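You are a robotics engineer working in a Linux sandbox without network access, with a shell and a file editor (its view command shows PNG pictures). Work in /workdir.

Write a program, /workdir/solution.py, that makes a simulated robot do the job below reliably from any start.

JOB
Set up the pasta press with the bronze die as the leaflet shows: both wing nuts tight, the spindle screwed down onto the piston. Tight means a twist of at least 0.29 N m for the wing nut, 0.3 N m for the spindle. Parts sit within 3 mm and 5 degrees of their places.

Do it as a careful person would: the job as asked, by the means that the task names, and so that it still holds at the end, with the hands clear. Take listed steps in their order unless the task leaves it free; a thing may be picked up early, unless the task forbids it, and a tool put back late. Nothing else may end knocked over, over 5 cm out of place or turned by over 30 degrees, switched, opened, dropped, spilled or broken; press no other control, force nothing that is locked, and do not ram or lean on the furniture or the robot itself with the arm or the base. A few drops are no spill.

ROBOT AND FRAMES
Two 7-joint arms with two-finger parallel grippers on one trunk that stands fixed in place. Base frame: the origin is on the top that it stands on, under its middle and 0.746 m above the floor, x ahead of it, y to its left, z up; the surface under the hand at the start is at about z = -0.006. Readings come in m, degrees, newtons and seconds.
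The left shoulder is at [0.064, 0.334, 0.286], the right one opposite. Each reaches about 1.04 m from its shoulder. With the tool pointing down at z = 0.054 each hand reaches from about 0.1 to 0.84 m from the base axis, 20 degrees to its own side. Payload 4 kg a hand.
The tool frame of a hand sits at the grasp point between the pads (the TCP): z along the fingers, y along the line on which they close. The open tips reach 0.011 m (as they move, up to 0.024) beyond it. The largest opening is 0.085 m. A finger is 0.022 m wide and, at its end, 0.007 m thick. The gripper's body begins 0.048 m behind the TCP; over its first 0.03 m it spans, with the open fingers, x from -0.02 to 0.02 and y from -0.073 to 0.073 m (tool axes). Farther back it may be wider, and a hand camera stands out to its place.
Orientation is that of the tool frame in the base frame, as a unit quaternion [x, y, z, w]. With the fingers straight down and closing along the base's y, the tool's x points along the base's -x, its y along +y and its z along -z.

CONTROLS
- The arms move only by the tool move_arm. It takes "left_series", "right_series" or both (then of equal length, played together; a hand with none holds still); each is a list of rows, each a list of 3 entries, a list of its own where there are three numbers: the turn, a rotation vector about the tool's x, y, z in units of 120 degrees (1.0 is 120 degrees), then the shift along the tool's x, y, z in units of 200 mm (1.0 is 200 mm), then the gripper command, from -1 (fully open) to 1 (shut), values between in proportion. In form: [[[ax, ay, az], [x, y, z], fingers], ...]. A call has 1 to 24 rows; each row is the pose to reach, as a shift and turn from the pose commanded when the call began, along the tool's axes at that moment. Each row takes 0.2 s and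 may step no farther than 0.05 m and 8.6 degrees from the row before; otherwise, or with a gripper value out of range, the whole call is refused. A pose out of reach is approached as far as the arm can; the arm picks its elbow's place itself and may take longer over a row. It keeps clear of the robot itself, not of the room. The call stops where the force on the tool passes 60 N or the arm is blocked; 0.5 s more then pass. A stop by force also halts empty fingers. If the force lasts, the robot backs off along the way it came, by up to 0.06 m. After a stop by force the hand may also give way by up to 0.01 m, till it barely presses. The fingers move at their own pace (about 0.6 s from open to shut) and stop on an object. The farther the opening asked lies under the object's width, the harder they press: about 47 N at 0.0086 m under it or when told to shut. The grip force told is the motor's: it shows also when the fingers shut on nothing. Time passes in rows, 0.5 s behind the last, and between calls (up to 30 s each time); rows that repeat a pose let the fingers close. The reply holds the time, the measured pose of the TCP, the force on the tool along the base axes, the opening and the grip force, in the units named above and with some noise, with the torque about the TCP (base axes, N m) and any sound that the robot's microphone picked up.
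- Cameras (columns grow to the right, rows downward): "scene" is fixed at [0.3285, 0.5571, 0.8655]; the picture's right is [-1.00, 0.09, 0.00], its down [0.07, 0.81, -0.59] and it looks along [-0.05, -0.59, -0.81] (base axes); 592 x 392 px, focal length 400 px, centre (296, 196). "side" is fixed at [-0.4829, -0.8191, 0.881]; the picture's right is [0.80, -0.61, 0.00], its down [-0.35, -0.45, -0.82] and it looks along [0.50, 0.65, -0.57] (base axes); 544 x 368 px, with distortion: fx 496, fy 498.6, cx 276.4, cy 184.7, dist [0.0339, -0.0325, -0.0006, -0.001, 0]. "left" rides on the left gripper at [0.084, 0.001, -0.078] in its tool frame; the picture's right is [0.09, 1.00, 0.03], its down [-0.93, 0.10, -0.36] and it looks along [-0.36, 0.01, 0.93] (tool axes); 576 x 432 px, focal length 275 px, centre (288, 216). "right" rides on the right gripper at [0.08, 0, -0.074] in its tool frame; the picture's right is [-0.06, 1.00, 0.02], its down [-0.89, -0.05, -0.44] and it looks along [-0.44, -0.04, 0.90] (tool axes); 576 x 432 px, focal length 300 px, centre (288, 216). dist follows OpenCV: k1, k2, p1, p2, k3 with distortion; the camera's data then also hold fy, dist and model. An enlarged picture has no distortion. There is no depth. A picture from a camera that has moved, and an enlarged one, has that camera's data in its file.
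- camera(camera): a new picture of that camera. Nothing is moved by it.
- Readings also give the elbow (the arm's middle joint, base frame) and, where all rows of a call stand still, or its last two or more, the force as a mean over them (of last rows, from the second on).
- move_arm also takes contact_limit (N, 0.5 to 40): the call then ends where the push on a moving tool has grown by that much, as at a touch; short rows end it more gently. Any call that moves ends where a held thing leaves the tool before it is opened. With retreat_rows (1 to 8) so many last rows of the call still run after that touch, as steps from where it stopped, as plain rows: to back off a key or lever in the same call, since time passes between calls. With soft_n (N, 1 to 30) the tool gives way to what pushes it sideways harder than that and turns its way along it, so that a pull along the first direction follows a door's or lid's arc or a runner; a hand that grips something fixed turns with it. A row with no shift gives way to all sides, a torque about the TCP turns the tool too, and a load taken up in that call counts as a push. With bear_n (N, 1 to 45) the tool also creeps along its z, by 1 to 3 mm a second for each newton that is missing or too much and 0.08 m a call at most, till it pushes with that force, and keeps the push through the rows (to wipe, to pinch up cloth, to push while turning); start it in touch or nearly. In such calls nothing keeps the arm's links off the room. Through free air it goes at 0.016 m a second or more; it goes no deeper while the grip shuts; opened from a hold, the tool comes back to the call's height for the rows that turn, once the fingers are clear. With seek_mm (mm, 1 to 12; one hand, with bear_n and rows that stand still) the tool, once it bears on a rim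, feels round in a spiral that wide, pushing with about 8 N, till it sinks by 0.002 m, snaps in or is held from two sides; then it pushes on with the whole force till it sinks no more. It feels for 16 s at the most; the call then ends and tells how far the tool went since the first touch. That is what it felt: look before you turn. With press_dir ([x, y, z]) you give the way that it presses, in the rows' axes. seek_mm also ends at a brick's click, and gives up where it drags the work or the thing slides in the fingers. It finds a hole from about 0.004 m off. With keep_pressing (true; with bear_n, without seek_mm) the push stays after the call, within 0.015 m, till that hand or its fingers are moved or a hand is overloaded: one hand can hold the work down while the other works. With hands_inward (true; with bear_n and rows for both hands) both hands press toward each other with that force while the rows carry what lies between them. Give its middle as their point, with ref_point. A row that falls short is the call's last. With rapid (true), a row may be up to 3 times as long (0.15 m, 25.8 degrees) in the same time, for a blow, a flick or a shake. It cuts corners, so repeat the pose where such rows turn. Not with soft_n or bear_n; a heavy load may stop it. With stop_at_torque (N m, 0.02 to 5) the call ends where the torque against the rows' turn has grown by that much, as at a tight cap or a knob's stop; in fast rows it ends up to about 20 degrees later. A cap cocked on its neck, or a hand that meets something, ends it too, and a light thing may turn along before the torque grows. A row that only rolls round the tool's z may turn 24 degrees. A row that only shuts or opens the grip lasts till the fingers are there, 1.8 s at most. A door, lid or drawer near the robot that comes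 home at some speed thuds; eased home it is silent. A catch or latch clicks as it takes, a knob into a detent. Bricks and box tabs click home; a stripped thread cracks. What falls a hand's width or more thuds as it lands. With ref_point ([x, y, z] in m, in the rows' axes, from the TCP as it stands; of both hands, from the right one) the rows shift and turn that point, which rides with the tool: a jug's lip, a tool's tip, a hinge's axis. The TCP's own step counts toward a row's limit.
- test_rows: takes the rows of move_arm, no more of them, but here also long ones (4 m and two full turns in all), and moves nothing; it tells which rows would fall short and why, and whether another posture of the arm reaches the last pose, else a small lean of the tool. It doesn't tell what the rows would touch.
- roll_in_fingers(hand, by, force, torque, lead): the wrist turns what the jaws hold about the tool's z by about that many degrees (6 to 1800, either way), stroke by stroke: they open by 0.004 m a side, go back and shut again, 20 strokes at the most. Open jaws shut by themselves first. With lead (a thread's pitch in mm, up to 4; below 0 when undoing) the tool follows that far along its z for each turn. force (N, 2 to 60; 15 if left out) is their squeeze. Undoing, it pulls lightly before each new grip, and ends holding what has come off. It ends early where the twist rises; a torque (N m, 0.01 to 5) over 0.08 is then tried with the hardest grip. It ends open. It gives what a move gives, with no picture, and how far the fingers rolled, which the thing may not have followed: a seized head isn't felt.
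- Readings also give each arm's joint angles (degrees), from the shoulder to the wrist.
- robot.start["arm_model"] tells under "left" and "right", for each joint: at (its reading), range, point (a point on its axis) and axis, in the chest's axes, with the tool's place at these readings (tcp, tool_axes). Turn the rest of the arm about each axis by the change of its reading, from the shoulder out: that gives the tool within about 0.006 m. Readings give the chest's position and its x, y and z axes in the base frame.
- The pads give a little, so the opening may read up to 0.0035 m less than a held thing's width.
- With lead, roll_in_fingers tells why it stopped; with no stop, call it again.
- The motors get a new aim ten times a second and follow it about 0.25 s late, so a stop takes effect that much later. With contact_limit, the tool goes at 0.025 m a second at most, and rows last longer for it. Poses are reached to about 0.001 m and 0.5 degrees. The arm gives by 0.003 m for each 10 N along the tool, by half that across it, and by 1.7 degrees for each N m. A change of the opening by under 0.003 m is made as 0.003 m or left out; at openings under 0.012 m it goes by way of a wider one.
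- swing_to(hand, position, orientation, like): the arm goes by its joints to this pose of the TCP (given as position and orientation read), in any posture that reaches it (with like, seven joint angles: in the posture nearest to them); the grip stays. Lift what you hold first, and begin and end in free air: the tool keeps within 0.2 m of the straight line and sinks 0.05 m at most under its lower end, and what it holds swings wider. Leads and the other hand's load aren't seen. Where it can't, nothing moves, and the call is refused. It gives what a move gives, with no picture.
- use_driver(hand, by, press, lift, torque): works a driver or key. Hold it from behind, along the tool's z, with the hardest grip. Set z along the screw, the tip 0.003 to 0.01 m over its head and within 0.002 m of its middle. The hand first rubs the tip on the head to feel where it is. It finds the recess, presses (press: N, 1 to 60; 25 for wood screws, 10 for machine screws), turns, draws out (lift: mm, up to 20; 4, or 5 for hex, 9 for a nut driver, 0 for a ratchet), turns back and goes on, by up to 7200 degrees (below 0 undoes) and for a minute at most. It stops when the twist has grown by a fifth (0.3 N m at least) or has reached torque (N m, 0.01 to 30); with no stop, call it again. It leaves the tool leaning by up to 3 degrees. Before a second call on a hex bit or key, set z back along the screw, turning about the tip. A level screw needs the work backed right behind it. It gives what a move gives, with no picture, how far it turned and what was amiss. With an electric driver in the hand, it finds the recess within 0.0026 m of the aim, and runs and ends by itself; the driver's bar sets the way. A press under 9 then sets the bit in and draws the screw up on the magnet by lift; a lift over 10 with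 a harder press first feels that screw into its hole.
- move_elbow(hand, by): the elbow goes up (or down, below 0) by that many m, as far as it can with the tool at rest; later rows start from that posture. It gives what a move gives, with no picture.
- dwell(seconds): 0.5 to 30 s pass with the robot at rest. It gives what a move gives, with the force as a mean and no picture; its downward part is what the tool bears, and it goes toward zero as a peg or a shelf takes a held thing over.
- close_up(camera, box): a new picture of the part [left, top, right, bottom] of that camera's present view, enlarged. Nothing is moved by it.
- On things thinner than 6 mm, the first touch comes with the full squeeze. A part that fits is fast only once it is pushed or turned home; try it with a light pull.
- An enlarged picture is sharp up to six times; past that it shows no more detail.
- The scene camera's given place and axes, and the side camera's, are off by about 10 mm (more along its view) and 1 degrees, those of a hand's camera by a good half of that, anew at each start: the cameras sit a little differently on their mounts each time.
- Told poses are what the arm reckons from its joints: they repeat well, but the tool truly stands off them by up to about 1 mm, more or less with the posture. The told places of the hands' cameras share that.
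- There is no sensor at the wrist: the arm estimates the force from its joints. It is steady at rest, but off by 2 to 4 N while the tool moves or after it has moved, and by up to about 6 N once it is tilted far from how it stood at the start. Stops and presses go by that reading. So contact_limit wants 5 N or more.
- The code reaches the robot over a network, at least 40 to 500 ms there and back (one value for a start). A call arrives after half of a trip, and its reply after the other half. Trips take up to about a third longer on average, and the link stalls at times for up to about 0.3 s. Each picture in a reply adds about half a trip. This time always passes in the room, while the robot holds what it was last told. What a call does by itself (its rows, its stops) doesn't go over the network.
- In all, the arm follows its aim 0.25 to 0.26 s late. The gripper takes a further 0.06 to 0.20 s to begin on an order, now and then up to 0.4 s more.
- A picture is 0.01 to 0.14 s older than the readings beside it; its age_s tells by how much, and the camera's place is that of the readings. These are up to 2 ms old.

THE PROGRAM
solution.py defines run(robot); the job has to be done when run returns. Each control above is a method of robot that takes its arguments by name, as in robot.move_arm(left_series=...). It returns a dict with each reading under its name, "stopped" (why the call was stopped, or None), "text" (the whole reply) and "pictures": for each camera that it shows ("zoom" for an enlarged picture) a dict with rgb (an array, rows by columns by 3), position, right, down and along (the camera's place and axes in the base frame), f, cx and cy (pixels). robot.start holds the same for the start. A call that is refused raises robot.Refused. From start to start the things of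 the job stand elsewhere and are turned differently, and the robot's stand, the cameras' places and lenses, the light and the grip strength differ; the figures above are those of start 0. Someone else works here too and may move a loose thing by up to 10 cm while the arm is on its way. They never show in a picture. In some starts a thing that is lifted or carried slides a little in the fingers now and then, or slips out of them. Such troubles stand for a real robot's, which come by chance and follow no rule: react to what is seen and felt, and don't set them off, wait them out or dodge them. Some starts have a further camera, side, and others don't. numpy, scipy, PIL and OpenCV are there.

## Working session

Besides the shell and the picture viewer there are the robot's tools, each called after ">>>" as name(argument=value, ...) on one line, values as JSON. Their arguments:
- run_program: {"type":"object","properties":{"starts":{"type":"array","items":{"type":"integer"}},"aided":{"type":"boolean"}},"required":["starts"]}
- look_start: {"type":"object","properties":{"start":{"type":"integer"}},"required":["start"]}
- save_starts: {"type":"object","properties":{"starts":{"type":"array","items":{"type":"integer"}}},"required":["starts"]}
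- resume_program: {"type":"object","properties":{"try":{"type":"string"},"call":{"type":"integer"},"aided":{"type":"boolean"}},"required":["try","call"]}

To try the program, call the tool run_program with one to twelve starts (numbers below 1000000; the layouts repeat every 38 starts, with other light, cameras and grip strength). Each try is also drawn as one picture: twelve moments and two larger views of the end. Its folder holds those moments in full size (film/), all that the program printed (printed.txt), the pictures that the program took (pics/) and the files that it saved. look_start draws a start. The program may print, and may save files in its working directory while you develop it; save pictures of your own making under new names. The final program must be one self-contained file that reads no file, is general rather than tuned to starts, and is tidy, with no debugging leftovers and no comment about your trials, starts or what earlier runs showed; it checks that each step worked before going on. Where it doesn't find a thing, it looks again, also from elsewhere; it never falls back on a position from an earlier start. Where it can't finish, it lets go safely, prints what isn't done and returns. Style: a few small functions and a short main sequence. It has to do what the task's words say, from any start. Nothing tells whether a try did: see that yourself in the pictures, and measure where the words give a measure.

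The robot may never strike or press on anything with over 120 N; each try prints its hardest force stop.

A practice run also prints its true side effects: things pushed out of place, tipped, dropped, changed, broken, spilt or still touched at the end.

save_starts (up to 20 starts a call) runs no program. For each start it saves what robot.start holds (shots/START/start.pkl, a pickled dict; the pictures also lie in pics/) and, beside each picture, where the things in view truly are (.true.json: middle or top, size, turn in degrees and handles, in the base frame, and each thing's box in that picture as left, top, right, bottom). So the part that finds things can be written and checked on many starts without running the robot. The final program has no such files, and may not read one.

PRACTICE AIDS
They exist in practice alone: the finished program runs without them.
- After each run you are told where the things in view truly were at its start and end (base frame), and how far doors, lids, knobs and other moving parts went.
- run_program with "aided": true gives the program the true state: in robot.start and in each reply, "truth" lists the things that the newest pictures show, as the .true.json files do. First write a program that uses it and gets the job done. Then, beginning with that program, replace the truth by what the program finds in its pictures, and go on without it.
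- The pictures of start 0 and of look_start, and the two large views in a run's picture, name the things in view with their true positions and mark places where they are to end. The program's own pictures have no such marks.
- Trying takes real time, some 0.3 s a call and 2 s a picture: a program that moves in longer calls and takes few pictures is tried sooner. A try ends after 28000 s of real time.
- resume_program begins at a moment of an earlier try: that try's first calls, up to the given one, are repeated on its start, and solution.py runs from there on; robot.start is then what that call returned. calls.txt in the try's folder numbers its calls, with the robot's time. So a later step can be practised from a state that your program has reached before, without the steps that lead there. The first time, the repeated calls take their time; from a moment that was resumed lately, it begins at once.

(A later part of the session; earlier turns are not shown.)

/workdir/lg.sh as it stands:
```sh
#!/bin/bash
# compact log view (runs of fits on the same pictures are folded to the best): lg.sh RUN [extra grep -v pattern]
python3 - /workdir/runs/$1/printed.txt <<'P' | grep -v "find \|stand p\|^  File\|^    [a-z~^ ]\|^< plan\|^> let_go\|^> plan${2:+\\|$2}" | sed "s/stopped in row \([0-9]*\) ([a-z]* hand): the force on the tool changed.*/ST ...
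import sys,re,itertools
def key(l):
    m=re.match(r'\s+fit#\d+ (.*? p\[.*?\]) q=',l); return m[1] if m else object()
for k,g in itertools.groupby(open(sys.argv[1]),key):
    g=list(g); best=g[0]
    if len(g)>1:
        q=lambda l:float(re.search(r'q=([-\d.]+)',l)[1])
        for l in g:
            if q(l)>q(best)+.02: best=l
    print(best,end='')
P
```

```bash
cd /workdir; ./lg.sh 040_start1 | grep -v SHORT | cut -c1-150 | head -50
```

```text
 fit#6 wing nut p[24, 25] q=0.74 [267.4 -396.0 33.1 y45.6 t0.0] moved [-0.1 0.2 -0.4]
 fit#9 wing nut p[24, 25] q=0.80 [266.4 -446.1 32.9 y130.4 t0.0] moved [-0.1 0.3 -0.7]
> install c129 t162 r134 bronze die
> pick c130 t162 r179 bronze die[415.2 -81.0 -1.0 y0.0 t0.0] grasp right w51 [1.3 0.7 27.1 y30.0 t175.0]
 fit#12 bronze die p[26] q=0.93 [417.3 -81.2 -1.6 y0.0 t0.0] moved [ 2.1 -0.2 -0.6]
 fit#13 bronze die p[27] q=0.93 [416.9 -81.2 -1.9 y0.0 t0.0] moved [-0.4 -0. -0.3]
 c140 t196 r cl [419.2 -81.0 27.0 y30.2 t175.1] F[-0.7, 1.2, 0.1] T[-0.13, -0.17, 0.02] w63.3 g0.1 
 fit#14 bronze die p[28] q=0.91 [417.0 -81.1 38.0 y-0.0 t0.2] moved [ 0.1 -0.3 -0.3]
> put_down c143 t199 r192 [490.0 0.0 -1.0 y-120.0 t0.0]
 fit#17 bronze die p[29] q=0.91 [489.7 0.2 24.9 y-119.9 t0.4] moved [ 0.3 -0.2 0.2]
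 fit#20 bronze die p[30] q=0.91 [489.9 0.5 4.1 y-119.9 t0.2] moved [-0.2 -0.1 -0.2]
 c149 t208 r cl [490.9 -1.7 27.6 y-89.8 t174.8] F[-2.3, -0.2, 0.1] T[0.06, -0.46, 0.01] w50.4 g38.8 STOP9
< let_go bronze die[490.1 0.3 -1.9 y-119.9 t0.2]
> pick c152 t211 r245 bronze die[490.1 0.3 -1.9 y-119.9 t0.2] grasp right w51 [-0.0 0.0 27.1 y150.0 t180.0]
 fit#23 bronze die p[31] q=0.96 [489.6 -0.7 -1.7 y-119.9 t0.2] moved [-0.5 -1.1 0.1]
 fit#24 bronze die p[32] q=0.95 [489.6 -0.4 -1.8 y-119.9 t0.2] moved [ 0. 0.3 -0. ]
 c160 t247 r cl [490.4 -0.9 26.6 y30.0 t179.9] F[-2.1, 0.2, 1.7] T[0.02, -0.46, -0.04] w62.7 g0.1 
 fit#25 bronze die p[33] q=0.93 [489.2 -0.7 37.6 y-119.9 t0.2] moved [-0.5 -0.3 -0.3]
> put_down c163 t250 r256 [490.0 0.0 -1.0 y-105.0 t0.0]
 fit#28 bronze die p[34] q=0.91 [489.8 -0.4 23.7 y-105.3 t0.4] moved [-0.3 -0. -0. ]
 fit#31 bronze die p[35] q=0.94 [490.3 0.2 3.9 y-104.9 t0.1] moved [0.8 0.3 0.3]
 c169 t256 r cl [491.4 0.2 26.6 y45.0 t179.7] F[-1.4, 1.7, -2.5] T[-0.16, -0.36, -0.13] w50.7 g42.8 STOP9
< let_go bronze die[490.8 0.6 -1.7 y-104.9 t0.1]
> pick c178 t292 r309 bronze die[490.8 0.6 -1.7 y-104.9 t0.1] grasp left w51 [0.0 0.0 27.1 y60.0 t180.0]
 fit#34 bronze die p[36] q=0.93 [491.4 0.2 -1.9 y-104.9 t0.1] moved [ 0.6 -0.4 -0.2]
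 fit#35 bronze die p[37] q=0.90 [491.4 0.2 -2.1 y-104.9 t0.1] moved [ 0. -0. -0.2]
 c187 t305 l cl [490.9 0.2 24.7 y-45.0 t179.8] F[-0.1, 0.0, 0.3] T[-0.13, -0.05, 0.2] w63.3 g0.1 
 fit#36 bronze die p[38] q=0.92 [490.2 0.0 37.3 y-104.9 t0.1] moved [-0.8 -0.3 -0.3]
> put_down c190 t308 r321 [490.0 0.0 -1.0 y-105.0 t0.0]
 fit#39 bronze die p[39] q=0.91 [490.2 0.5 23.7 y-104.9 t0.2] moved [0.4 0.2 0.1]
 fit#42 bronze die p[40] q=0.91 [489.3 0.3 3.8 y-104.9 t0.2] moved [-0.3 0.2 -0.1]
 c196 t314 l cl [489.9 0.0 25.2 y-45.0 t179.8] F[0.2, -1.2, -2.2] T[-0.02, 0.09, 0.01] w50.7 g39.9 STOP9
< let_go bronze die[489.7 0.2 -2.0 y-104.9 t0.3]
> pick c204 t348 r369 bronze die[489.7 0.2 -2.0 y-104.9 t0.3] grasp right w51 [-0.0 0.0 27.1 y135.0 t180.0]
 fit#45 bronze die p[41] q=0.96 [488.9 0.0 -2.0 y-104.9 t0.3] moved [-0.8 -0.2 0. ]
 fit#46 bronze die p[42] q=0.95 [488.9 0.0 -2.0 y-104.9 t0.3] moved [0. 0. 0.]
 c212 t360 r cl [490.0 -1.2 26.3 y30.1 t179.6] F[-1.7, -0.8, -0.4] T[0.3, -0.4, -0.07] w63.3 g0.1 
 fit#47 bronze die p[43] q=0.93 [489.5 -0.8 37.8 y-104.9 t0.2] moved [ 0.3 -0.9 -0.3]
> put_down c215 t363 r380 [490.0 0.0 -1.0 y-90.0 t0.0]
 fit#50 bronze die p[44] q=0.91 [490.1 -0.0 24.1 y-90.1 t0.2] moved [-0. -0.1 -0.3]
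 fit#53 bronze die p[45] q=0.93 [490.2 0.2 4.3 y-90.1 t0.3] moved [-0.1 0.2 0.3]
 c221 t369 r cl [491.1 -0.0 26.8 y44.9 t179.5] F[-0.4, 0.8, -1.8] T[-0.02, -0.16, -0.03] w50.4 g39.2 STOP9
< let_go bronze die[490.2 0.3 -2.1 y-90.1 t0.4]
> pick c231 t404 r432 bronze die[490.2 0.3 -2.1 y-90.1 t0.4] grasp left w51 [0.0 0.0 27.1 y60.0 t180.0]
 fit#56 bronze die p[46] q=0.96 [491.3 -0.2 -1.9 y-90.1 t0.4] moved [ 1.1 -0.5 0.2]
 fit#57 bronze die p[47] q=0.03 [490.6 -0.3 -1.9 y-90.1 t0.4] moved [-0.6 -0.1 0. ]
Trouble: the bronze die is no longer where it was
> recover c238 t413 r439 
 fit#58 bronze die p[48, 49] q=0.96 [478.2 84.1 -1.4 y0.0 t0.0] moved [-0.7 0.8 -0.4]
> install c254 t436 r455 bronze die
```

```bash
cd /workdir && grep -v "fit#.*wing nut\|^ *$" runs/040_start15/printed.txt | cut -c1-140 | awk '!(/find wing/ && $4<0.3)' | head -60
```

```text
   SHORT c5 left want [346.7 -19.9 398.9 yaw 180.0 tilt 170.0] is [346.6 -19.8 396.7 yaw -179.8 tilt 169.9] q[ 35.  26. -20.  58.   1. 103. 
   find stand 0.65 [299.0 -58.0 0.0 yaw 88.0 tilt 0.0] 0.7s
   fit#0 stand p[0, 1, 2, 3, 4, 5, 6, 7, 8] q=0.82 [303.6 -56.1 -5.5 yaw 87.3 tilt 0.0] moved [ 4.6  1.9 -5.5] s=0.973
   fit#1 stand p[0, 1, 2, 3, 4, 5, 6, 7, 8] q=0.82 [303.6 -56.1 -5.5 yaw 87.3 tilt 0.0] moved [-0.  0.  0.] s=0.973
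   fit#2 stand p[0, 1, 2, 3, 4, 5, 6, 7, 8] q=0.82 [303.6 -56.1 -5.5 yaw 87.3 tilt 0.0] moved [-0. -0.  0.] s=0.972
   fit#3 stand p[9, 10, 11, 12, 13, 14, 15] q=0.85 [302.7 -55.6 -4.7 yaw 87.4 tilt 0.0] moved [-0.9  0.5  0.7] s=0.972
   fit#4 stand p[9, 10, 11, 12, 13, 14, 15] q=0.85 [302.7 -55.6 -4.7 yaw 87.4 tilt 0.0] moved [-0. -0.  0.] s=0.972
   fit#5 stand p[9, 10, 11, 12, 13, 14, 15] q=0.85 [302.7 -55.6 -4.7 yaw 87.4 tilt 0.0] moved [ 0. -0. -0.] s=0.972
   find leaflet 0.39 [521.6 -90.1 -5.5 yaw 2.0 tilt 0.0] 3.0s
   find leaflet 0.42 [393.6 -166.1 -5.5 yaw -6.0 tilt 0.0] 0.7s
   find leaflet 0.51 [387.6 -166.1 -5.5 yaw -2.0 tilt 0.0] 1.0s
   find leaflet 0.50 [383.6 -154.1 -5.5 yaw 0.0 tilt 0.0] 1.7s
   find leaflet 0.46 [379.6 -162.1 -5.5 yaw 2.0 tilt 0.0] 0.9s
   find leaflet 0.45 [519.6 -76.1 -5.5 yaw 2.0 tilt 0.0] 0.9s
   find leaflet 0.42 [519.6 -72.1 -5.5 yaw 2.0 tilt 0.0] 1.6s
   find leaflet 0.35 [381.6 -172.1 -5.5 yaw 2.0 tilt 0.0] 1.4s
   find block 0.29 [559.6 -148.1 -5.5 yaw 84.0 tilt 0.0] 2.0s
   find barrel 0.77 [303.6 267.9 -5.5 yaw 0.0 tilt 0.0] 3.0s
   find yoke 0.72 [151.6 -206.1 -5.5 yaw 48.0 tilt 0.0] 2.4s
   find bronze die 0.19 [405.6 -368.1 -5.5 yaw 0.0 tilt 0.0] 0.8s
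   find spindle 0.52 [243.2 -267.3 1.7 yaw 102.0 tilt 85.5] 9.7s
   find piston 0.68 [473.6 265.9 -5.5 yaw 0.0 tilt 0.0] 0.4s
   find steel die 0.71 [399.6 103.9 -5.5 yaw 0.0 tilt 0.0] 0.0s
   find wing nut 0.44 [384.6 22.3 2.8 yaw 48.0 tilt 90.0] 2.8s
   find wing nut 0.37 [384.0 12.4 2.8 yaw 54.0 tilt 90.0] 0.1s
   find wing nut 0.46 [382.4 -4.9 2.8 yaw 102.0 tilt 90.0] 0.0s
   find wing nut 0.36 [382.4 -11.0 2.8 yaw 120.0 tilt 90.0] 0.0s
   find wing nut 0.35 [329.9 236.9 2.8 yaw -138.0 tilt 90.0] 0.3s
   find wing nut 0.31 [274.8 295.0 2.8 yaw 48.0 tilt 90.0] 0.1s
   find wing nut 0.34 [264.9 278.7 2.8 yaw 78.0 tilt 90.0] 0.0s
   find wing nut 0.39 [337.2 250.1 2.8 yaw -138.0 tilt 90.0] 0.0s
   find wing nut 0.43 [338.8 284.0 2.8 yaw -72.0 tilt 90.0] 0.0s
   find wing nut 0.41 [341.2 293.4 2.8 yaw -60.0 tilt 90.0] 0.0s
   find wing nut 0.43 [385.3 23.0 2.8 yaw 42.0 tilt 90.0] 2.8s
   find wing nut 0.38 [384.3 12.7 2.8 yaw 54.0 tilt 90.0] 0.2s
   find wing nut 0.47 [381.4 0.6 2.8 yaw 90.0 tilt 90.0] 0.0s
   find wing nut 0.37 [382.7 -11.8 2.8 yaw 120.0 tilt 90.0] 0.0s
   find wing nut 0.35 [331.9 238.9 2.8 yaw -138.0 tilt 90.0] 0.4s
   find wing nut 0.32 [273.5 293.8 2.8 yaw 48.0 tilt 90.0] 0.1s
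   find wing nut 0.32 [266.9 281.8 2.8 yaw 78.0 tilt 90.0] 0.0s
   find wing nut 0.30 [264.7 259.8 2.8 yaw 120.0 tilt 90.0] 0.0s
   find wing nut 0.39 [339.4 252.4 2.8 yaw -126.0 tilt 90.0] 0.0s
   find wing nut 0.38 [340.0 253.3 2.8 yaw -120.0 tilt 90.0] 0.0s
   find wing nut 0.36 [341.0 297.0 2.8 yaw -48.0 tilt 90.0] 0.0s
   find wing nut 0.30 [339.0 -243.0 2.8 yaw -96.0 tilt 90.0] 0.4s
   find wing nut 0.34 [339.3 -243.7 2.8 yaw -78.0 tilt 90.0] 0.0s
Trouble: the wing nut was not found
> recover c344 t504 r529 
   find stand 0.70 [302.6 -56.1 -5.5 yaw 88.0 tilt 0.0] 0.2s
   fit#1011 stand p[122, 123, 124, 125, 126, 127, 128, 129, 130] q=0.83 [303.6 -56.0 -5.4 yaw 87.3 tilt 0.0] moved [1.  0.  0.1] s=0.971
   fit#1012 stand p[122, 123, 124, 125, 126, 127, 128, 129, 130] q=0.83 [303.6 -56.0 -5.4 yaw 87.3 tilt 0.0] moved [ 0. -0.  0.] s=0.971
   fit#1013 stand p[122, 123, 124, 125, 126, 127, 128, 129, 130] q=0.83 [303.6 -56.0 -5.4 yaw 87.3 tilt 0.0] moved [-0. -0. -0.] s=0.971
   fit#1014 stand p[131, 132, 133, 134, 135, 136, 137] q=0.85 [303.8 -56.2 -5.5 yaw 87.2 tilt 0.0] moved [ 0.2 -0.2 -0.1] s=0.971
   fit#1015 stand p[131, 132, 133, 134, 135, 136, 137] q=0.85 [303.8 -56.2 -5.5 yaw 87.2 tilt 0.0] moved [-0. -0.  0.] s=0.971
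   fit#1016 stand p[131, 132, 133, 134, 135, 136, 137] q=0.85 [303.8 -56.2 -5.5 yaw 87.2 tilt 0.0] moved [-0. -0. -0.] s=0.971
   find leaflet 0.38 [375.6 -172.0 -5.4 yaw 4.0 tilt 0.0] 2.5s
   find leaflet 0.42 [393.6 -172.0 -5.4 yaw -6.0 tilt 0.0] 0.7s
   find leaflet 0.49 [389.6 -150.0 -5.4 yaw -2.0 tilt 0.0] 0.7s
   find leaflet 0.48 [379.6 -158.0 -5.4 yaw -2.0 tilt 0.0] 1.4s
   find leaflet 0.43 [381.6 -178.0 -5.4 yaw 2.0 tilt 0.0] 0.7s
```

```bash
cd /workdir; ls; wc -l src/*
```

```text
__pycache__
build.py
cal.pkl
calq.py
conv.py
dist.py
e1.py
ed.py
g0.py
g1.py
g2.py
g3.py
geo.py
lg.sh
lib0.py
lib1.py
mont.py
multi.py
off.py
pics
pl.py
q.py
refit.py
res.sh
runs
shots
sm.sh
solution.py
src
src_029
st.py
start0
state.py
t1.py
t2.py
t3.py
t4.py
t5.py
t6.py
t7.py
t8.py
t_d.py
t_find.py
t_h.py
t_in.py
t_n.py
t_pi.py
t_sp.py
t_yaw.py
tr.py
v
x0.pkl
x1.pkl
   85 src/a_head.py
  181 src/b_shapes.py
  226 src/c_vision.py
  189 src/d_arm.py
   86 src/dev.py
  218 src/e_bench.py
  253 src/f_handling.py
  185 src/g_job.py
   18 src/x_exp.py
   32 src/x_jump.py
    5 src/x_res.py
    3 src/x_state.py
   18 src/x_topple.py
 1499 total
```

```bash
cd /workdir; cat src/a_head.py src/b_shapes.py src/c_vision.py
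```

```text
"""Sets up the pasta press: die, barrel, piston, yoke, two wing nuts, spindle.

Things are found by matching the edges of simple shape models in the pictures of the hand
cameras, which are first calibrated on the press's stand. Poses are 4 x 4 matrices in the
base frame. Lengths are in metres and angles in degrees; shapes are given in millimetres.
"""
import contextlib
import functools
import itertools
from dataclasses import dataclass, field, replace

import cv2
import numpy as np
from numpy.linalg import inv, norm
from scipy.spatial import ConvexHull
from scipy.spatial.transform import Rotation

MM = 0.001
BOTH = (1, -1)


class Trouble(Exception):
    """A step did not work."""


# ---------------------------------------------------------------- poses

def shift(x=0.0, y=0.0, z=0.0):
    pose = np.eye(4)
    pose[:3, 3] = x, y, z
    return pose


def turn(axes, *angles):
    """Turns about the named axes, each carried along by the turns before it."""
    pose = np.eye(4)
    for axis, angle in zip(axes, np.radians(angles)):
        i, j = {"x": (1, 2), "y": (2, 0), "z": (0, 1)}[axis]
        cos, sin = np.cos(angle), np.sin(angle)
        pose[:, [i, j]] = pose[:, [i, j]] @ [[cos, -sin], [sin, cos]]
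    return pose


def make_pose(position, rotation):
    pose = shift(*position)
    pose[:3, :3] = rotation.as_matrix()
    return pose


def from_vector(vector):
    return make_pose(vector[:3], Rotation.from_rotvec(vector[3:], degrees=True))


def to_vector(pose):
    return np.r_[pose[:3, 3], Rotation.from_matrix(pose[:3, :3]).as_rotvec(degrees=True)]


def apply(pose, points):
    return np.asarray(points) @ pose[:3, :3].T + pose[:3, 3]


def apart(a, b):
    return norm(a[:3, 3] - b[:3, 3])


def tilt(pose):
    return np.degrees(np.arccos(np.clip(pose[2, 2], -1, 1)))


def pointing_down(point, yaw, pitch=0.0):
    return shift(*point) @ turn("zy", yaw, 180 + pitch)


def stride(start, end, step=0.035, angle=8.0):
    """How many rows the way from start to end takes."""
    way = to_vector(inv(start) @ end)
    return max(norm(way[:3]) / step, norm(way[3:]) / angle)


def line(start, end, step=0.04, angle=8.4):
    """Evenly spaced poses after start, up to end."""
    way, count = to_vector(inv(start) @ end), int(stride(start, end, step, angle)) + 1
    return [start @ from_vector(way * k / count) for k in range(1, count + 1)]


# ---------------------------------------------------------------- shapes

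# A colour is a range of hues and a range of saturations.
BRASS, BRONZE, WOOD = (27, 65, 0.25, 1), (15, 62, 0.25, 1), (5, 35, 0.2, 1)
PAINT, GREY = (-55, 32, 0.17, 1), (-180, 180, 0, 0.2)


@dataclass(eq=False)
class Solid:
    """A profile of (radius, height) pairs swept round a rectangle with these half sides."""
    profile: list
    core: tuple = (0, 0)
    at: tuple = (0, 0, 0)
    lean: float = 0
    colour: tuple = None
    hole: bool = False

    def __post_init__(self):
        self.radii, self.levels = np.transpose(self.profile).astype(float)
        self.frame = shift(*self.at) @ turn("y", self.lean)

    def distance(self, points):
        points = apply(inv(self.frame), points)
        x, y = abs(points[..., 0]) - self.core[0], abs(points[..., 1]) - self.core[1]
        z = points[..., 2]
        side = np.hypot(np.maximum(x, 0), np.maximum(y, 0)) + np.minimum(np.maximum(x, y), 0)
        side -= np.interp(z, self.levels, self.radii)
        ends = np.maximum(self.levels[0] - z, z - self.levels[-1])
        return np.where(ends < 0.1, side, np.inf) if self.hole else np.maximum(side, ends)

    def ring(self, radius, level):
        """Short strokes (pairs of points) round the solid at one level."""
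        angles = (np.arange(129) + 0.5) * np.pi / 64
        circle = np.c_[np.cos(angles), np.sin(angles)]
        outline = radius * circle + self.core * np.sign(circle)
        arc = np.r_[0, np.cumsum(norm(np.diff(outline, axis=0), axis=1))]
        stops = np.linspace(0, arc[-1], 4 * int(1.2 * arc[-1] ** 0.5), endpoint=False)[:, None] + [0, 0.1]
        return np.dstack([*(np.interp(stops, arc, side) for side in outline.T), np.full(stops.shape, level)])

    def rims(self):
        return apply(self.frame, np.vstack([self.ring(*corner) for corner in self.profile]))

    def edges(self, eye):
        """The rims, and the flanks that a round solid shows to the eye."""
        x, y, _ = apply(inv(self.frame), eye)
        strokes = [self.rims]
        for (radius, low), (_, high) in itertools.pairwise(self.profile):
            if self.hole or any(self.core) or high - low < 4 or np.hypot(x, y) <= radius:
                continue
            for angle in np.arctan2(y, x) + np.arccos(radius / np.hypot(x, y)) * np.array([1, -1]):
                heights = np.arange(low + 1.5, high - 1, 2.5)[:, None, None] + [[0], [0.1]]
                foot = radius * np.array([np.cos(angle), np.sin(angle), 0])
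                strokes.append(apply(self.frame, foot + heights * [0, 0, 1]))
        return np.vstack(strokes)


class Ball(Solid):
    def distance(self, points):
        return norm(points - self.at, axis=-1) - self.radii[0]

    def edges(self, eye):
        facing = Rotation.align_vectors([eye - self.at], [[0, 0, 1]])[0]
        return apply(make_pose(self.at, facing), self.ring(*self.profile[0]))


class Plate(Solid):
    """A convex outline of (x, z) corners, as thick as the core is wide."""

    def sides(self):
        return ConvexHull(self.profile).equations.T

    def distance(self, points):
        return np.maximum((points[..., ::2] @ self.sides[:2] + self.sides[2]).max(axis=-1), abs(points[..., 1]) - self.core[1])

    def rims(self):
        corners = np.arange(len(self.profile))
        stops = np.arange(0.1, len(corners), 0.2)[:, None] + [0, 0.01]
        x, z = (np.interp(stops, corners, side, period=len(corners)) for side in (self.radii, self.levels))
        return np.vstack([np.dstack([x, np.full(x.shape, s * self.core[1]), z]) for s in BOTH])


def box(half_x, half_y, low, high, corner=0.5, **options):
    return Solid([(corner, low), (corner, high)], (half_x - corner, half_y - corner), **options)


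def rod(radius, *levels, **options):
    return Solid([(radius, level) for level in levels], **options)


DIE = [(24.2, 0), (25, 0.8), (25, 13.2), (24.2, 14)]
WING = [(7, 2), (14, 6), (20.4, 13.5), (20.4, 21.3), (15.2, 22.5), (7, 11.5)]
SHAPES = {
    "stand": [box(84, 48, 0, 7, 10), box(70, 38, 44, 56, 8, colour=PAINT),
              Solid([(21, 44), (21, 51), (25.5, 51), (25.5, 54.5), (26.6, 56)], hole=True),
              *(Solid([(4, 56), (4, 152), (3, 153.5)], at=(56 * s, 0, 0)) for s in BOTH),
              *(rod(7, 7, 8, at=(72 * s, 36 * t, 0)) for s in BOTH for t in BOTH)],
    "bronze die": [Solid(DIE, colour=BRONZE)],
    "steel die": [Solid(DIE, colour=GREY)],
    "barrel": [Solid([(30, 0), (30, 12), (27, 15), (27, 70), (28, 71), (28, 76)], colour=BRASS),
               Solid([(23.4, 51), (23.4, 74.7), (24.7, 76)], hole=True), Solid([(26.8, 0), (25.5, 1.5), (25.5, 9)], hole=True)],
    "piston": [Solid([(22.3, 0), (23.3, 1), (23.3, 11), (22.3, 12)], colour=GREY), Solid([(7, 12), (7, 34.5), (5.5, 36)])],
    "yoke": [box(68, 22, 0, 12, 9, colour=PAINT), Solid([(15, 12), (15, 29), (14, 30)], colour=BRASS),
             rod(8, 0, 30, hole=True), *(rod(4.3, 0, 12, at=(56 * s, 0, 0), hole=True) for s in BOTH)],
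    "wing nut": [Solid([(8.5, 0), (8.5, 11.2), (7.8, 12)], colour=BRONZE), rod(4.3, 0, 12, hole=True),
                 *(Plate(np.array(WING) * (s, 1), (0, 1.7), colour=BRONZE) for s in BOTH)],
    "spindle": [Solid([(5.5, 0), (7.5, 2), (7.5, 70)], colour=GREY),
                Solid([(11.7, 70), (13, 71.3), (13, 88.7), (11.7, 90)], colour=BRASS),
                rod(4.5, -37, 37, at=(0, 0, 80), lean=90),
                *(Ball([(7, 0)], at=(42 * s, 0, 80)) for s in BOTH)],
    "block": [box(95, 32, 0, 34, 3, colour=WOOD)],
    "table": [box(900, 900, -50, 0), box(50, 900, 0, 900, at=(490, 0, 0)), box(900, 50, 0, 900, at=(0, 710, 0)),
              box(100, 250, 0, 210, at=(380, -560, 0))],
    "trunk": [rod(54, 0, 35, 70), box(74, 27, 70, 107, 5),
              *(rod(50, *range(0, 700, 50), at=(60, 330 * s, 0)) for s in BOTH)],
    "leaflet": [box(141, 200, -2, 0, at=(66, 0, 125), lean=-62),
                box(33, 56, -10, 0, at=(21, -95, 40), lean=-62, colour=PAINT)],
}


@dataclass(eq=False)
class Thing:
    """A shape of some size at some pose."""
    name: str
    pose: np.ndarray = field(default_factory=shift)
    size: float = 1.0
    solids: list = None

    def __post_init__(self):
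        self.solids = self.solids or SHAPES[self.name]

    @property
    def frame(self):
        """Takes the shape's millimetres to the base frame."""
        return self.pose @ np.diag([self.size * MM] * 3 + [1])

    @property
    def is_round(self):
        return not any(any(solid.core + solid.at) for solid in self.solids)

    def spot(self, x=0, y=0, z=0):
        return self.pose @ shift(*np.array([x, y, z]) * self.size * MM)

    def at(self, pose):
        return replace(self, pose=pose)

    def points(self):
        return apply(self.frame, np.vstack([solid.rims[:, 0] for solid in self.solids]))

    def middle(self):
        points = self.points()
        return (points.min(axis=0) + points.max(axis=0)) / 2

    def distance(self, points):
        points = apply(inv(self.frame), points)
        body = np.min([solid.distance(points) for solid in self.solids if not solid.hole], axis=0)
        holes = [-solid.distance(points) for solid in self.solids if solid.hole]
        return np.max([body, *holes], axis=0) * self.size * MM

    def edges(self, eye, others=()):
        """The strokes along the edges that the eye can see past the thing itself and the others."""
        strokes = apply(self.frame, np.vstack([s.edges(apply(inv(self.frame), eye)) for s in self.solids]))
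        lengths = np.geomspace(5e-4, min(0.15, 0.6 * norm(eye - strokes.mean(axis=(0, 1)))), 50)
        for thing in (self, *others):
            sight = eye - strokes[:, :1]
            rays = strokes[:, :1] + sight / norm(sight, axis=2, keepdims=True) * lengths[:, None]
            strokes = strokes[(thing.distance(rays) > -0.1 * MM).all(axis=1)]
        return strokes


def gap(thing, others):
    """The least distance between a thing and any of the others."""
    points, least = thing.points(), 1.0
    for other in others:
        distance = other.distance(points).min()
        least = min(least, distance, thing.distance(other.points()).min() if distance < 0.04 else 1.0)
    return least


# ---------------------------------------------------------------- vision

FRAME = np.array([576, 432])

# How well a thing's edges must agree with the pictures for it to count as seen, and as surely seen.
SEEN, SURE = 0.55, 0.72
FEWEST_STROKES = 90
SMALL_SPINS, ALL_SPINS = (0, 9, -9), range(0, 180, 12)


def edge_field(image):
    """The edges of an image as complex numbers: twice their angle, with a strength of 0 to 1."""
    slope = (cv2.Sobel(image, -1, 1, 0) + 1j * cv2.Sobel(image, -1, 0, 1)) / 8
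    edges = -(slope ** 2).mean(axis=2)
    return edges * (1 / (abs(edges) + (0.012 * (image.mean(axis=2) + 40)) ** 2))


def sample(image, pixels, outside=0.0):
    return cv2.remap(image, pixels.astype(np.float32), None, cv2.INTER_LINEAR, borderValue=[outside] * 3)


def has_colour(image, colour):
    hue, saturation, _ = cv2.split(cv2.cvtColor(image, cv2.COLOR_RGB2HSV))
    hue = (hue + 180) % 360 - 180
    return (colour[0] <= hue) & (hue <= colour[1]) & (colour[2] <= saturation) & (saturation <= colour[3])


def directions(strokes):
    """The directions of strokes in their first two coordinates, as complex numbers."""
    along = (strokes[:, 1, :2] - strokes[:, 0, :2]) @ [1, 1j]
    return along / (abs(along) + 1e-12)


def told_pose(data):
    return make_pose(data["position"], Rotation.from_matrix(np.c_[data["right"], data["down"], data["along"]]))


class Picture:
    """A picture from a hand's camera."""

    def __init__(self, data, arm):
        self.arm, self.hand, self.told = arm, arm.hand, arm.offset @ told_pose(data)
        self.focal, self.centre = data["f"], np.array([data["cx"], data["cy"]]) - 0.5
        self.image = cv2.GaussianBlur(data["rgb"].astype(np.float32) + 1, (0, 0), 0.9)

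    @property
    def camera(self):
        return self.told @ self.arm.camera_error

    def project(self, points):
        points = apply(inv(self.camera), points)
        return self.centre + self.focal * points[..., :2] / np.maximum(points[..., 2:], 0.01)

    def scenery(self):
        """The image without its colour cast, and with the fingers blanked out."""
        image = self.image / np.median(self.image / self.image.mean(axis=2, keepdims=True), axis=(0, 1))
        for solid in self.hand.solids[-8:]:
            corners = self.project(apply(self.hand.frame, solid.rims[:, 0]))
            cv2.fillConvexPoly(image, cv2.convexHull(corners.astype(np.int32)), [np.nan] * 3)
        return image


class Map:
    """The pictures laid onto level planes, in which things are sought by their shape from above."""

    def __init__(self, pictures, middle, reach, cell):
        self.pictures, self.cell, self.floor = pictures, cell, middle[2]
        sides = [centre + np.arange(-half, half, cell) for centre, half in zip(middle, reach)]
        self.grid = np.dstack(np.meshgrid(*sides, self.floor))
        self.layer = functools.cache(self.layer)

    def layer(self, level, colour):
        """The mean edges, or the mean share of a colour, so many double cells over the floor."""
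        total, count = 0, 0
        for picture in self.pictures:
            image = sample(picture.scenery, picture.project(self.grid + [0, 0, 2 * level * self.cell]), np.nan)
            edges = edge_field(image)
            seen = np.isfinite(edges)
            total = total + np.where(seen, has_colour(np.nan_to_num(image), colour) if colour else edges, 0)
            count = count + seen
        return (total / np.maximum(count, 1)).astype(np.float32 if colour else np.complex64)

    def gather(self, cells, points, colour=None):
        """For each point of a shape, what the layers hold there when the shape is put at each of the cells."""
        for x, y, z in np.rint(points / self.cell / [1, 1, 2]).astype(int):
            yield self.layer(z, colour).take(cells + y * self.grid.shape[1] + x, mode="clip")

    def free_cells(self, others):
        """The cells on the grey table top, ahead of the robot, that none of the others covers."""
        free = ((cv2.blur(self.layer(0, GREY), [round(0.25 / self.cell)] * 2) > 0.4) & (self.grid[..., 0] > 0)).astype(np.uint8)
        for other in others:
            corners = (other.points() - self.grid[0, 0])[:, :2] / self.cell
            cv2.fillConvexPoly(free, cv2.convexHull(corners.astype(np.int32)), 0)
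        return np.flatnonzero(free)

    def find(self, thing, poses, others=()):
        """Tries the poses at all cells clear of the others; gives the best score and the thing as found."""
        grid = self.grid.reshape(-1, 3)
        free = self.free_cells(others)
        best = 0.0, thing
        for face, yaws in poses:
            shape = thing.at(face)
            strokes = shape.edges(np.array([0, 0, 3.0]))
            strokes = strokes[np.ptp(strokes[..., 2], axis=1) < 0.7 * norm(np.ptp(strokes, axis=1), axis=1)]
            strokes = strokes[::len(strokes) // 150 + 1]
            patches = colour_patches(shape)
            for yaw in yaws:
                spin = turn("z", yaw)
                cells, shares = free, np.ones(len(free))
                for colour, points in patches.items():
                    shares = shares * (sum(self.gather(cells, apply(spin, points), colour)) / len(points)) ** (1 / len(patches))
                    cells, shares = cells[shares > 0.4], shares[shares > 0.4]
                turned = apply(spin, strokes)
                wanted = directions(turned).conj().astype(np.complex64) ** 2
                scores = shares ** 0.5 * sum(map(np.multiply, self.gather(cells, turned[:, 0]), wanted)).real / len(turned)
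                if scores.max(initial=0) > best[0]:
                    best = scores.max(), thing.at(shift(*grid[cells[scores.argmax()]]) @ spin @ face)
        return best


def colour_patches(thing):
    """For each colour of a thing, a dozen points that show it from above."""
    low, high = thing.points().min(axis=0), thing.points().max(axis=0)
    places = np.random.default_rng(0).uniform(low, high, (500, 1, 3)) * [1, 1, 0]
    columns = places + np.linspace(high[2], low[2], 60)[:, None] * [0, 0, 1]
    inside = thing.distance(columns) < -MM
    tops = columns[np.arange(len(columns)), inside.argmax(axis=1)][inside.any(axis=1)]
    patches = {}
    for colour in (BRASS, BRONZE, PAINT, WOOD, GREY):
        within = [s.distance(apply(inv(thing.frame), tops)) < 0 for s in thing.solids if s.colour == colour]
        if np.any(within):
            patches[colour] = tops[np.any(within, axis=0)][:12]
    return patches


class Outline:
    """The edges of a thing that one picture should show."""

    def __init__(self, thing, picture, others):
        strokes = thing.edges(picture.camera[:3, 3], [picture.hand, *others])
        strokes = strokes[(abs(picture.project(strokes[:, 0]) - FRAME / 2) < FRAME / 2 - 4).all(axis=1)]
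        self.thing, self.picture, self.strokes = thing, picture, apply(inv(thing.frame), strokes)
        self.zoom = picture.focal / apart(thing.pose, picture.camera)
        self.along = directions(picture.project(strokes))
        self.across = np.c_[self.along.imag, -self.along.real]

    def pixels(self):
        return self.picture.project(apply(self.thing.frame, self.strokes[:, 0]))

    def support(self, slides, blur=0.7):
        """How well the picture's edges run along each stroke (columns) for each slide of it (rows)."""
        edges = edge_field(self.picture.image)
        edges = cv2.GaussianBlur(np.dstack([edges.real, edges.imag]), (0, 0), blur)
        return (sample(edges, self.pixels() + slides * self.zoom) @ [1, 1j] * self.along.conj() ** 2).real

    def agreement(self):
        return self.support(np.linspace(-0.6, 0.6, 7)[:, None, None] * MM * self.across).max(axis=0).mean()

    def rough_misses(self, slack):
        """The misses across the edges, and their weights, from the best slide of the whole outline."""
        slides = np.array(list(itertools.product(np.linspace(-slack, slack, 31), repeat=2)))
        best = slides[self.support(slides[:, None], max(0.7, slack * self.zoom / 25)).sum(axis=1).argmax()]
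        return self.across @ best * self.zoom, np.ones(len(self.across))

    def fine_misses(self, spread):
        """The misses across the edges, and their weights, from the sharp changes near each stroke."""
        spread = max(spread * self.zoom, 0.7)
        steps = np.arange(-int(6 * spread) - 4, int(6 * spread) + 5) / 2
        cuts = sample(self.picture.image, self.pixels()[:, None] + self.across[:, None] * steps[:, None])
        change = norm(cuts[:, 2:] - cuts[:, :-2], axis=2) / (cuts.mean(axis=(1, 2))[:, None] + 40)
        before, peak, after = change[:, :-2], change[:, 1:-1], change[:, 2:]
        places = steps[2:-2] + 0.25 * np.clip((after - before) / np.maximum(2 * peak - before - after, 1e-6), -1, 1)
        weights = ((peak >= before) & (peak > after)) * peak ** 3 / (peak ** 2 + 0.036 ** 2)
        weights = weights * np.exp(-0.5 * (places / spread) ** 2)
        total = weights.sum(axis=1) + 1e-9
        return (weights * places).sum(axis=1) / total, total / (total + 0.03)


def fit(thing, pictures, freedom, slack, others=(), pivot=None):
    """Moves a thing onto its edges in the pictures and tells how well they agree, from 0 to 1.

    freedom: how far it may shift (3) and turn (3) in the pivot's axes, how much its size may change,
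    and how far the camera may shift (3) and turn (3) on its mount. slack: how far off it may be.
    """
    freedom = np.r_[freedom, np.zeros(13 - len(freedom))]
    free, arm = np.flatnonzero(freedom), pictures[0].arm
    pose, size, camera_error = thing.pose, thing.size, arm.camera_error
    pivot = shift(*pose[:3, 3]) if pivot is None else pivot

    def adopt(values):
        change = np.zeros(13)
        change[free] = values * freedom[free]
        thing.pose, thing.size = pivot @ from_vector(change[:6]) @ inv(pivot) @ pose, size + change[6]
        arm.camera_error = camera_error @ from_vector(change[7:])
        return np.concatenate([(o.pixels() * o.across).sum(axis=1) for o in outlines])

    values, unit = np.zeros(len(free)), np.eye(len(free))
    for spreads in ([0], [1.5, 1.5, 1, 1, 0.7, 0.7], [0.5] * 4 + [0.3] * 6):
        outlines = [o for o in (Outline(thing, p, others) for p in pictures) if len(o.strokes) > FEWEST_STROKES]
        if not outlines:
            return 0.0
        for spread in np.array(spreads) * MM:
            misses, weights = np.hstack([o.fine_misses(spread) if spread else o.rough_misses(slack) for o in outlines])
            noise = np.concatenate([np.full(len(o.strokes), 2 * np.hypot(o.zoom * (spread or MM), 0.7)) for o in outlines])
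            weights = np.sqrt(weights) / noise
            here = adopt(values)
            slopes = np.transpose([(adopt(values + 1e-3 * axis) - here) / 1e-3 * weights for axis in unit])
            values += np.linalg.lstsq(np.r_[slopes, unit], np.r_[misses * weights, -values], rcond=None)[0]
            adopt(values)
    return float(np.mean([o.agreement() for o in outlines]))


def recognise(thing, pictures, freedom, slack, others=(), pivot=None, spins=SMALL_SPINS):
    """Notes the exact pose of a thing that is about where it should be, if perhaps spun; gives the agreement, or 0."""
    pivot = shift(*thing.middle()) if pivot is None else pivot
    if thing.is_round and tilt(inv(pivot) @ thing.pose) < 20:
        spins, freedom = [0], freedom[:5]
    start, best = thing.pose, SEEN
    for spin, nod in itertools.product(spins, (0, 5, -5) if freedom[4] > 1 else [0]):
        guess = thing.at(pivot @ turn("y", nod) @ inv(pivot) @ start @ turn("z", spin))
        if (agreement := fit(guess, pictures, freedom, slack, others, pivot)) > best + 0.02:
            thing.pose, best = guess.pose, agreement
    return best if best > SEEN else 0.0
```

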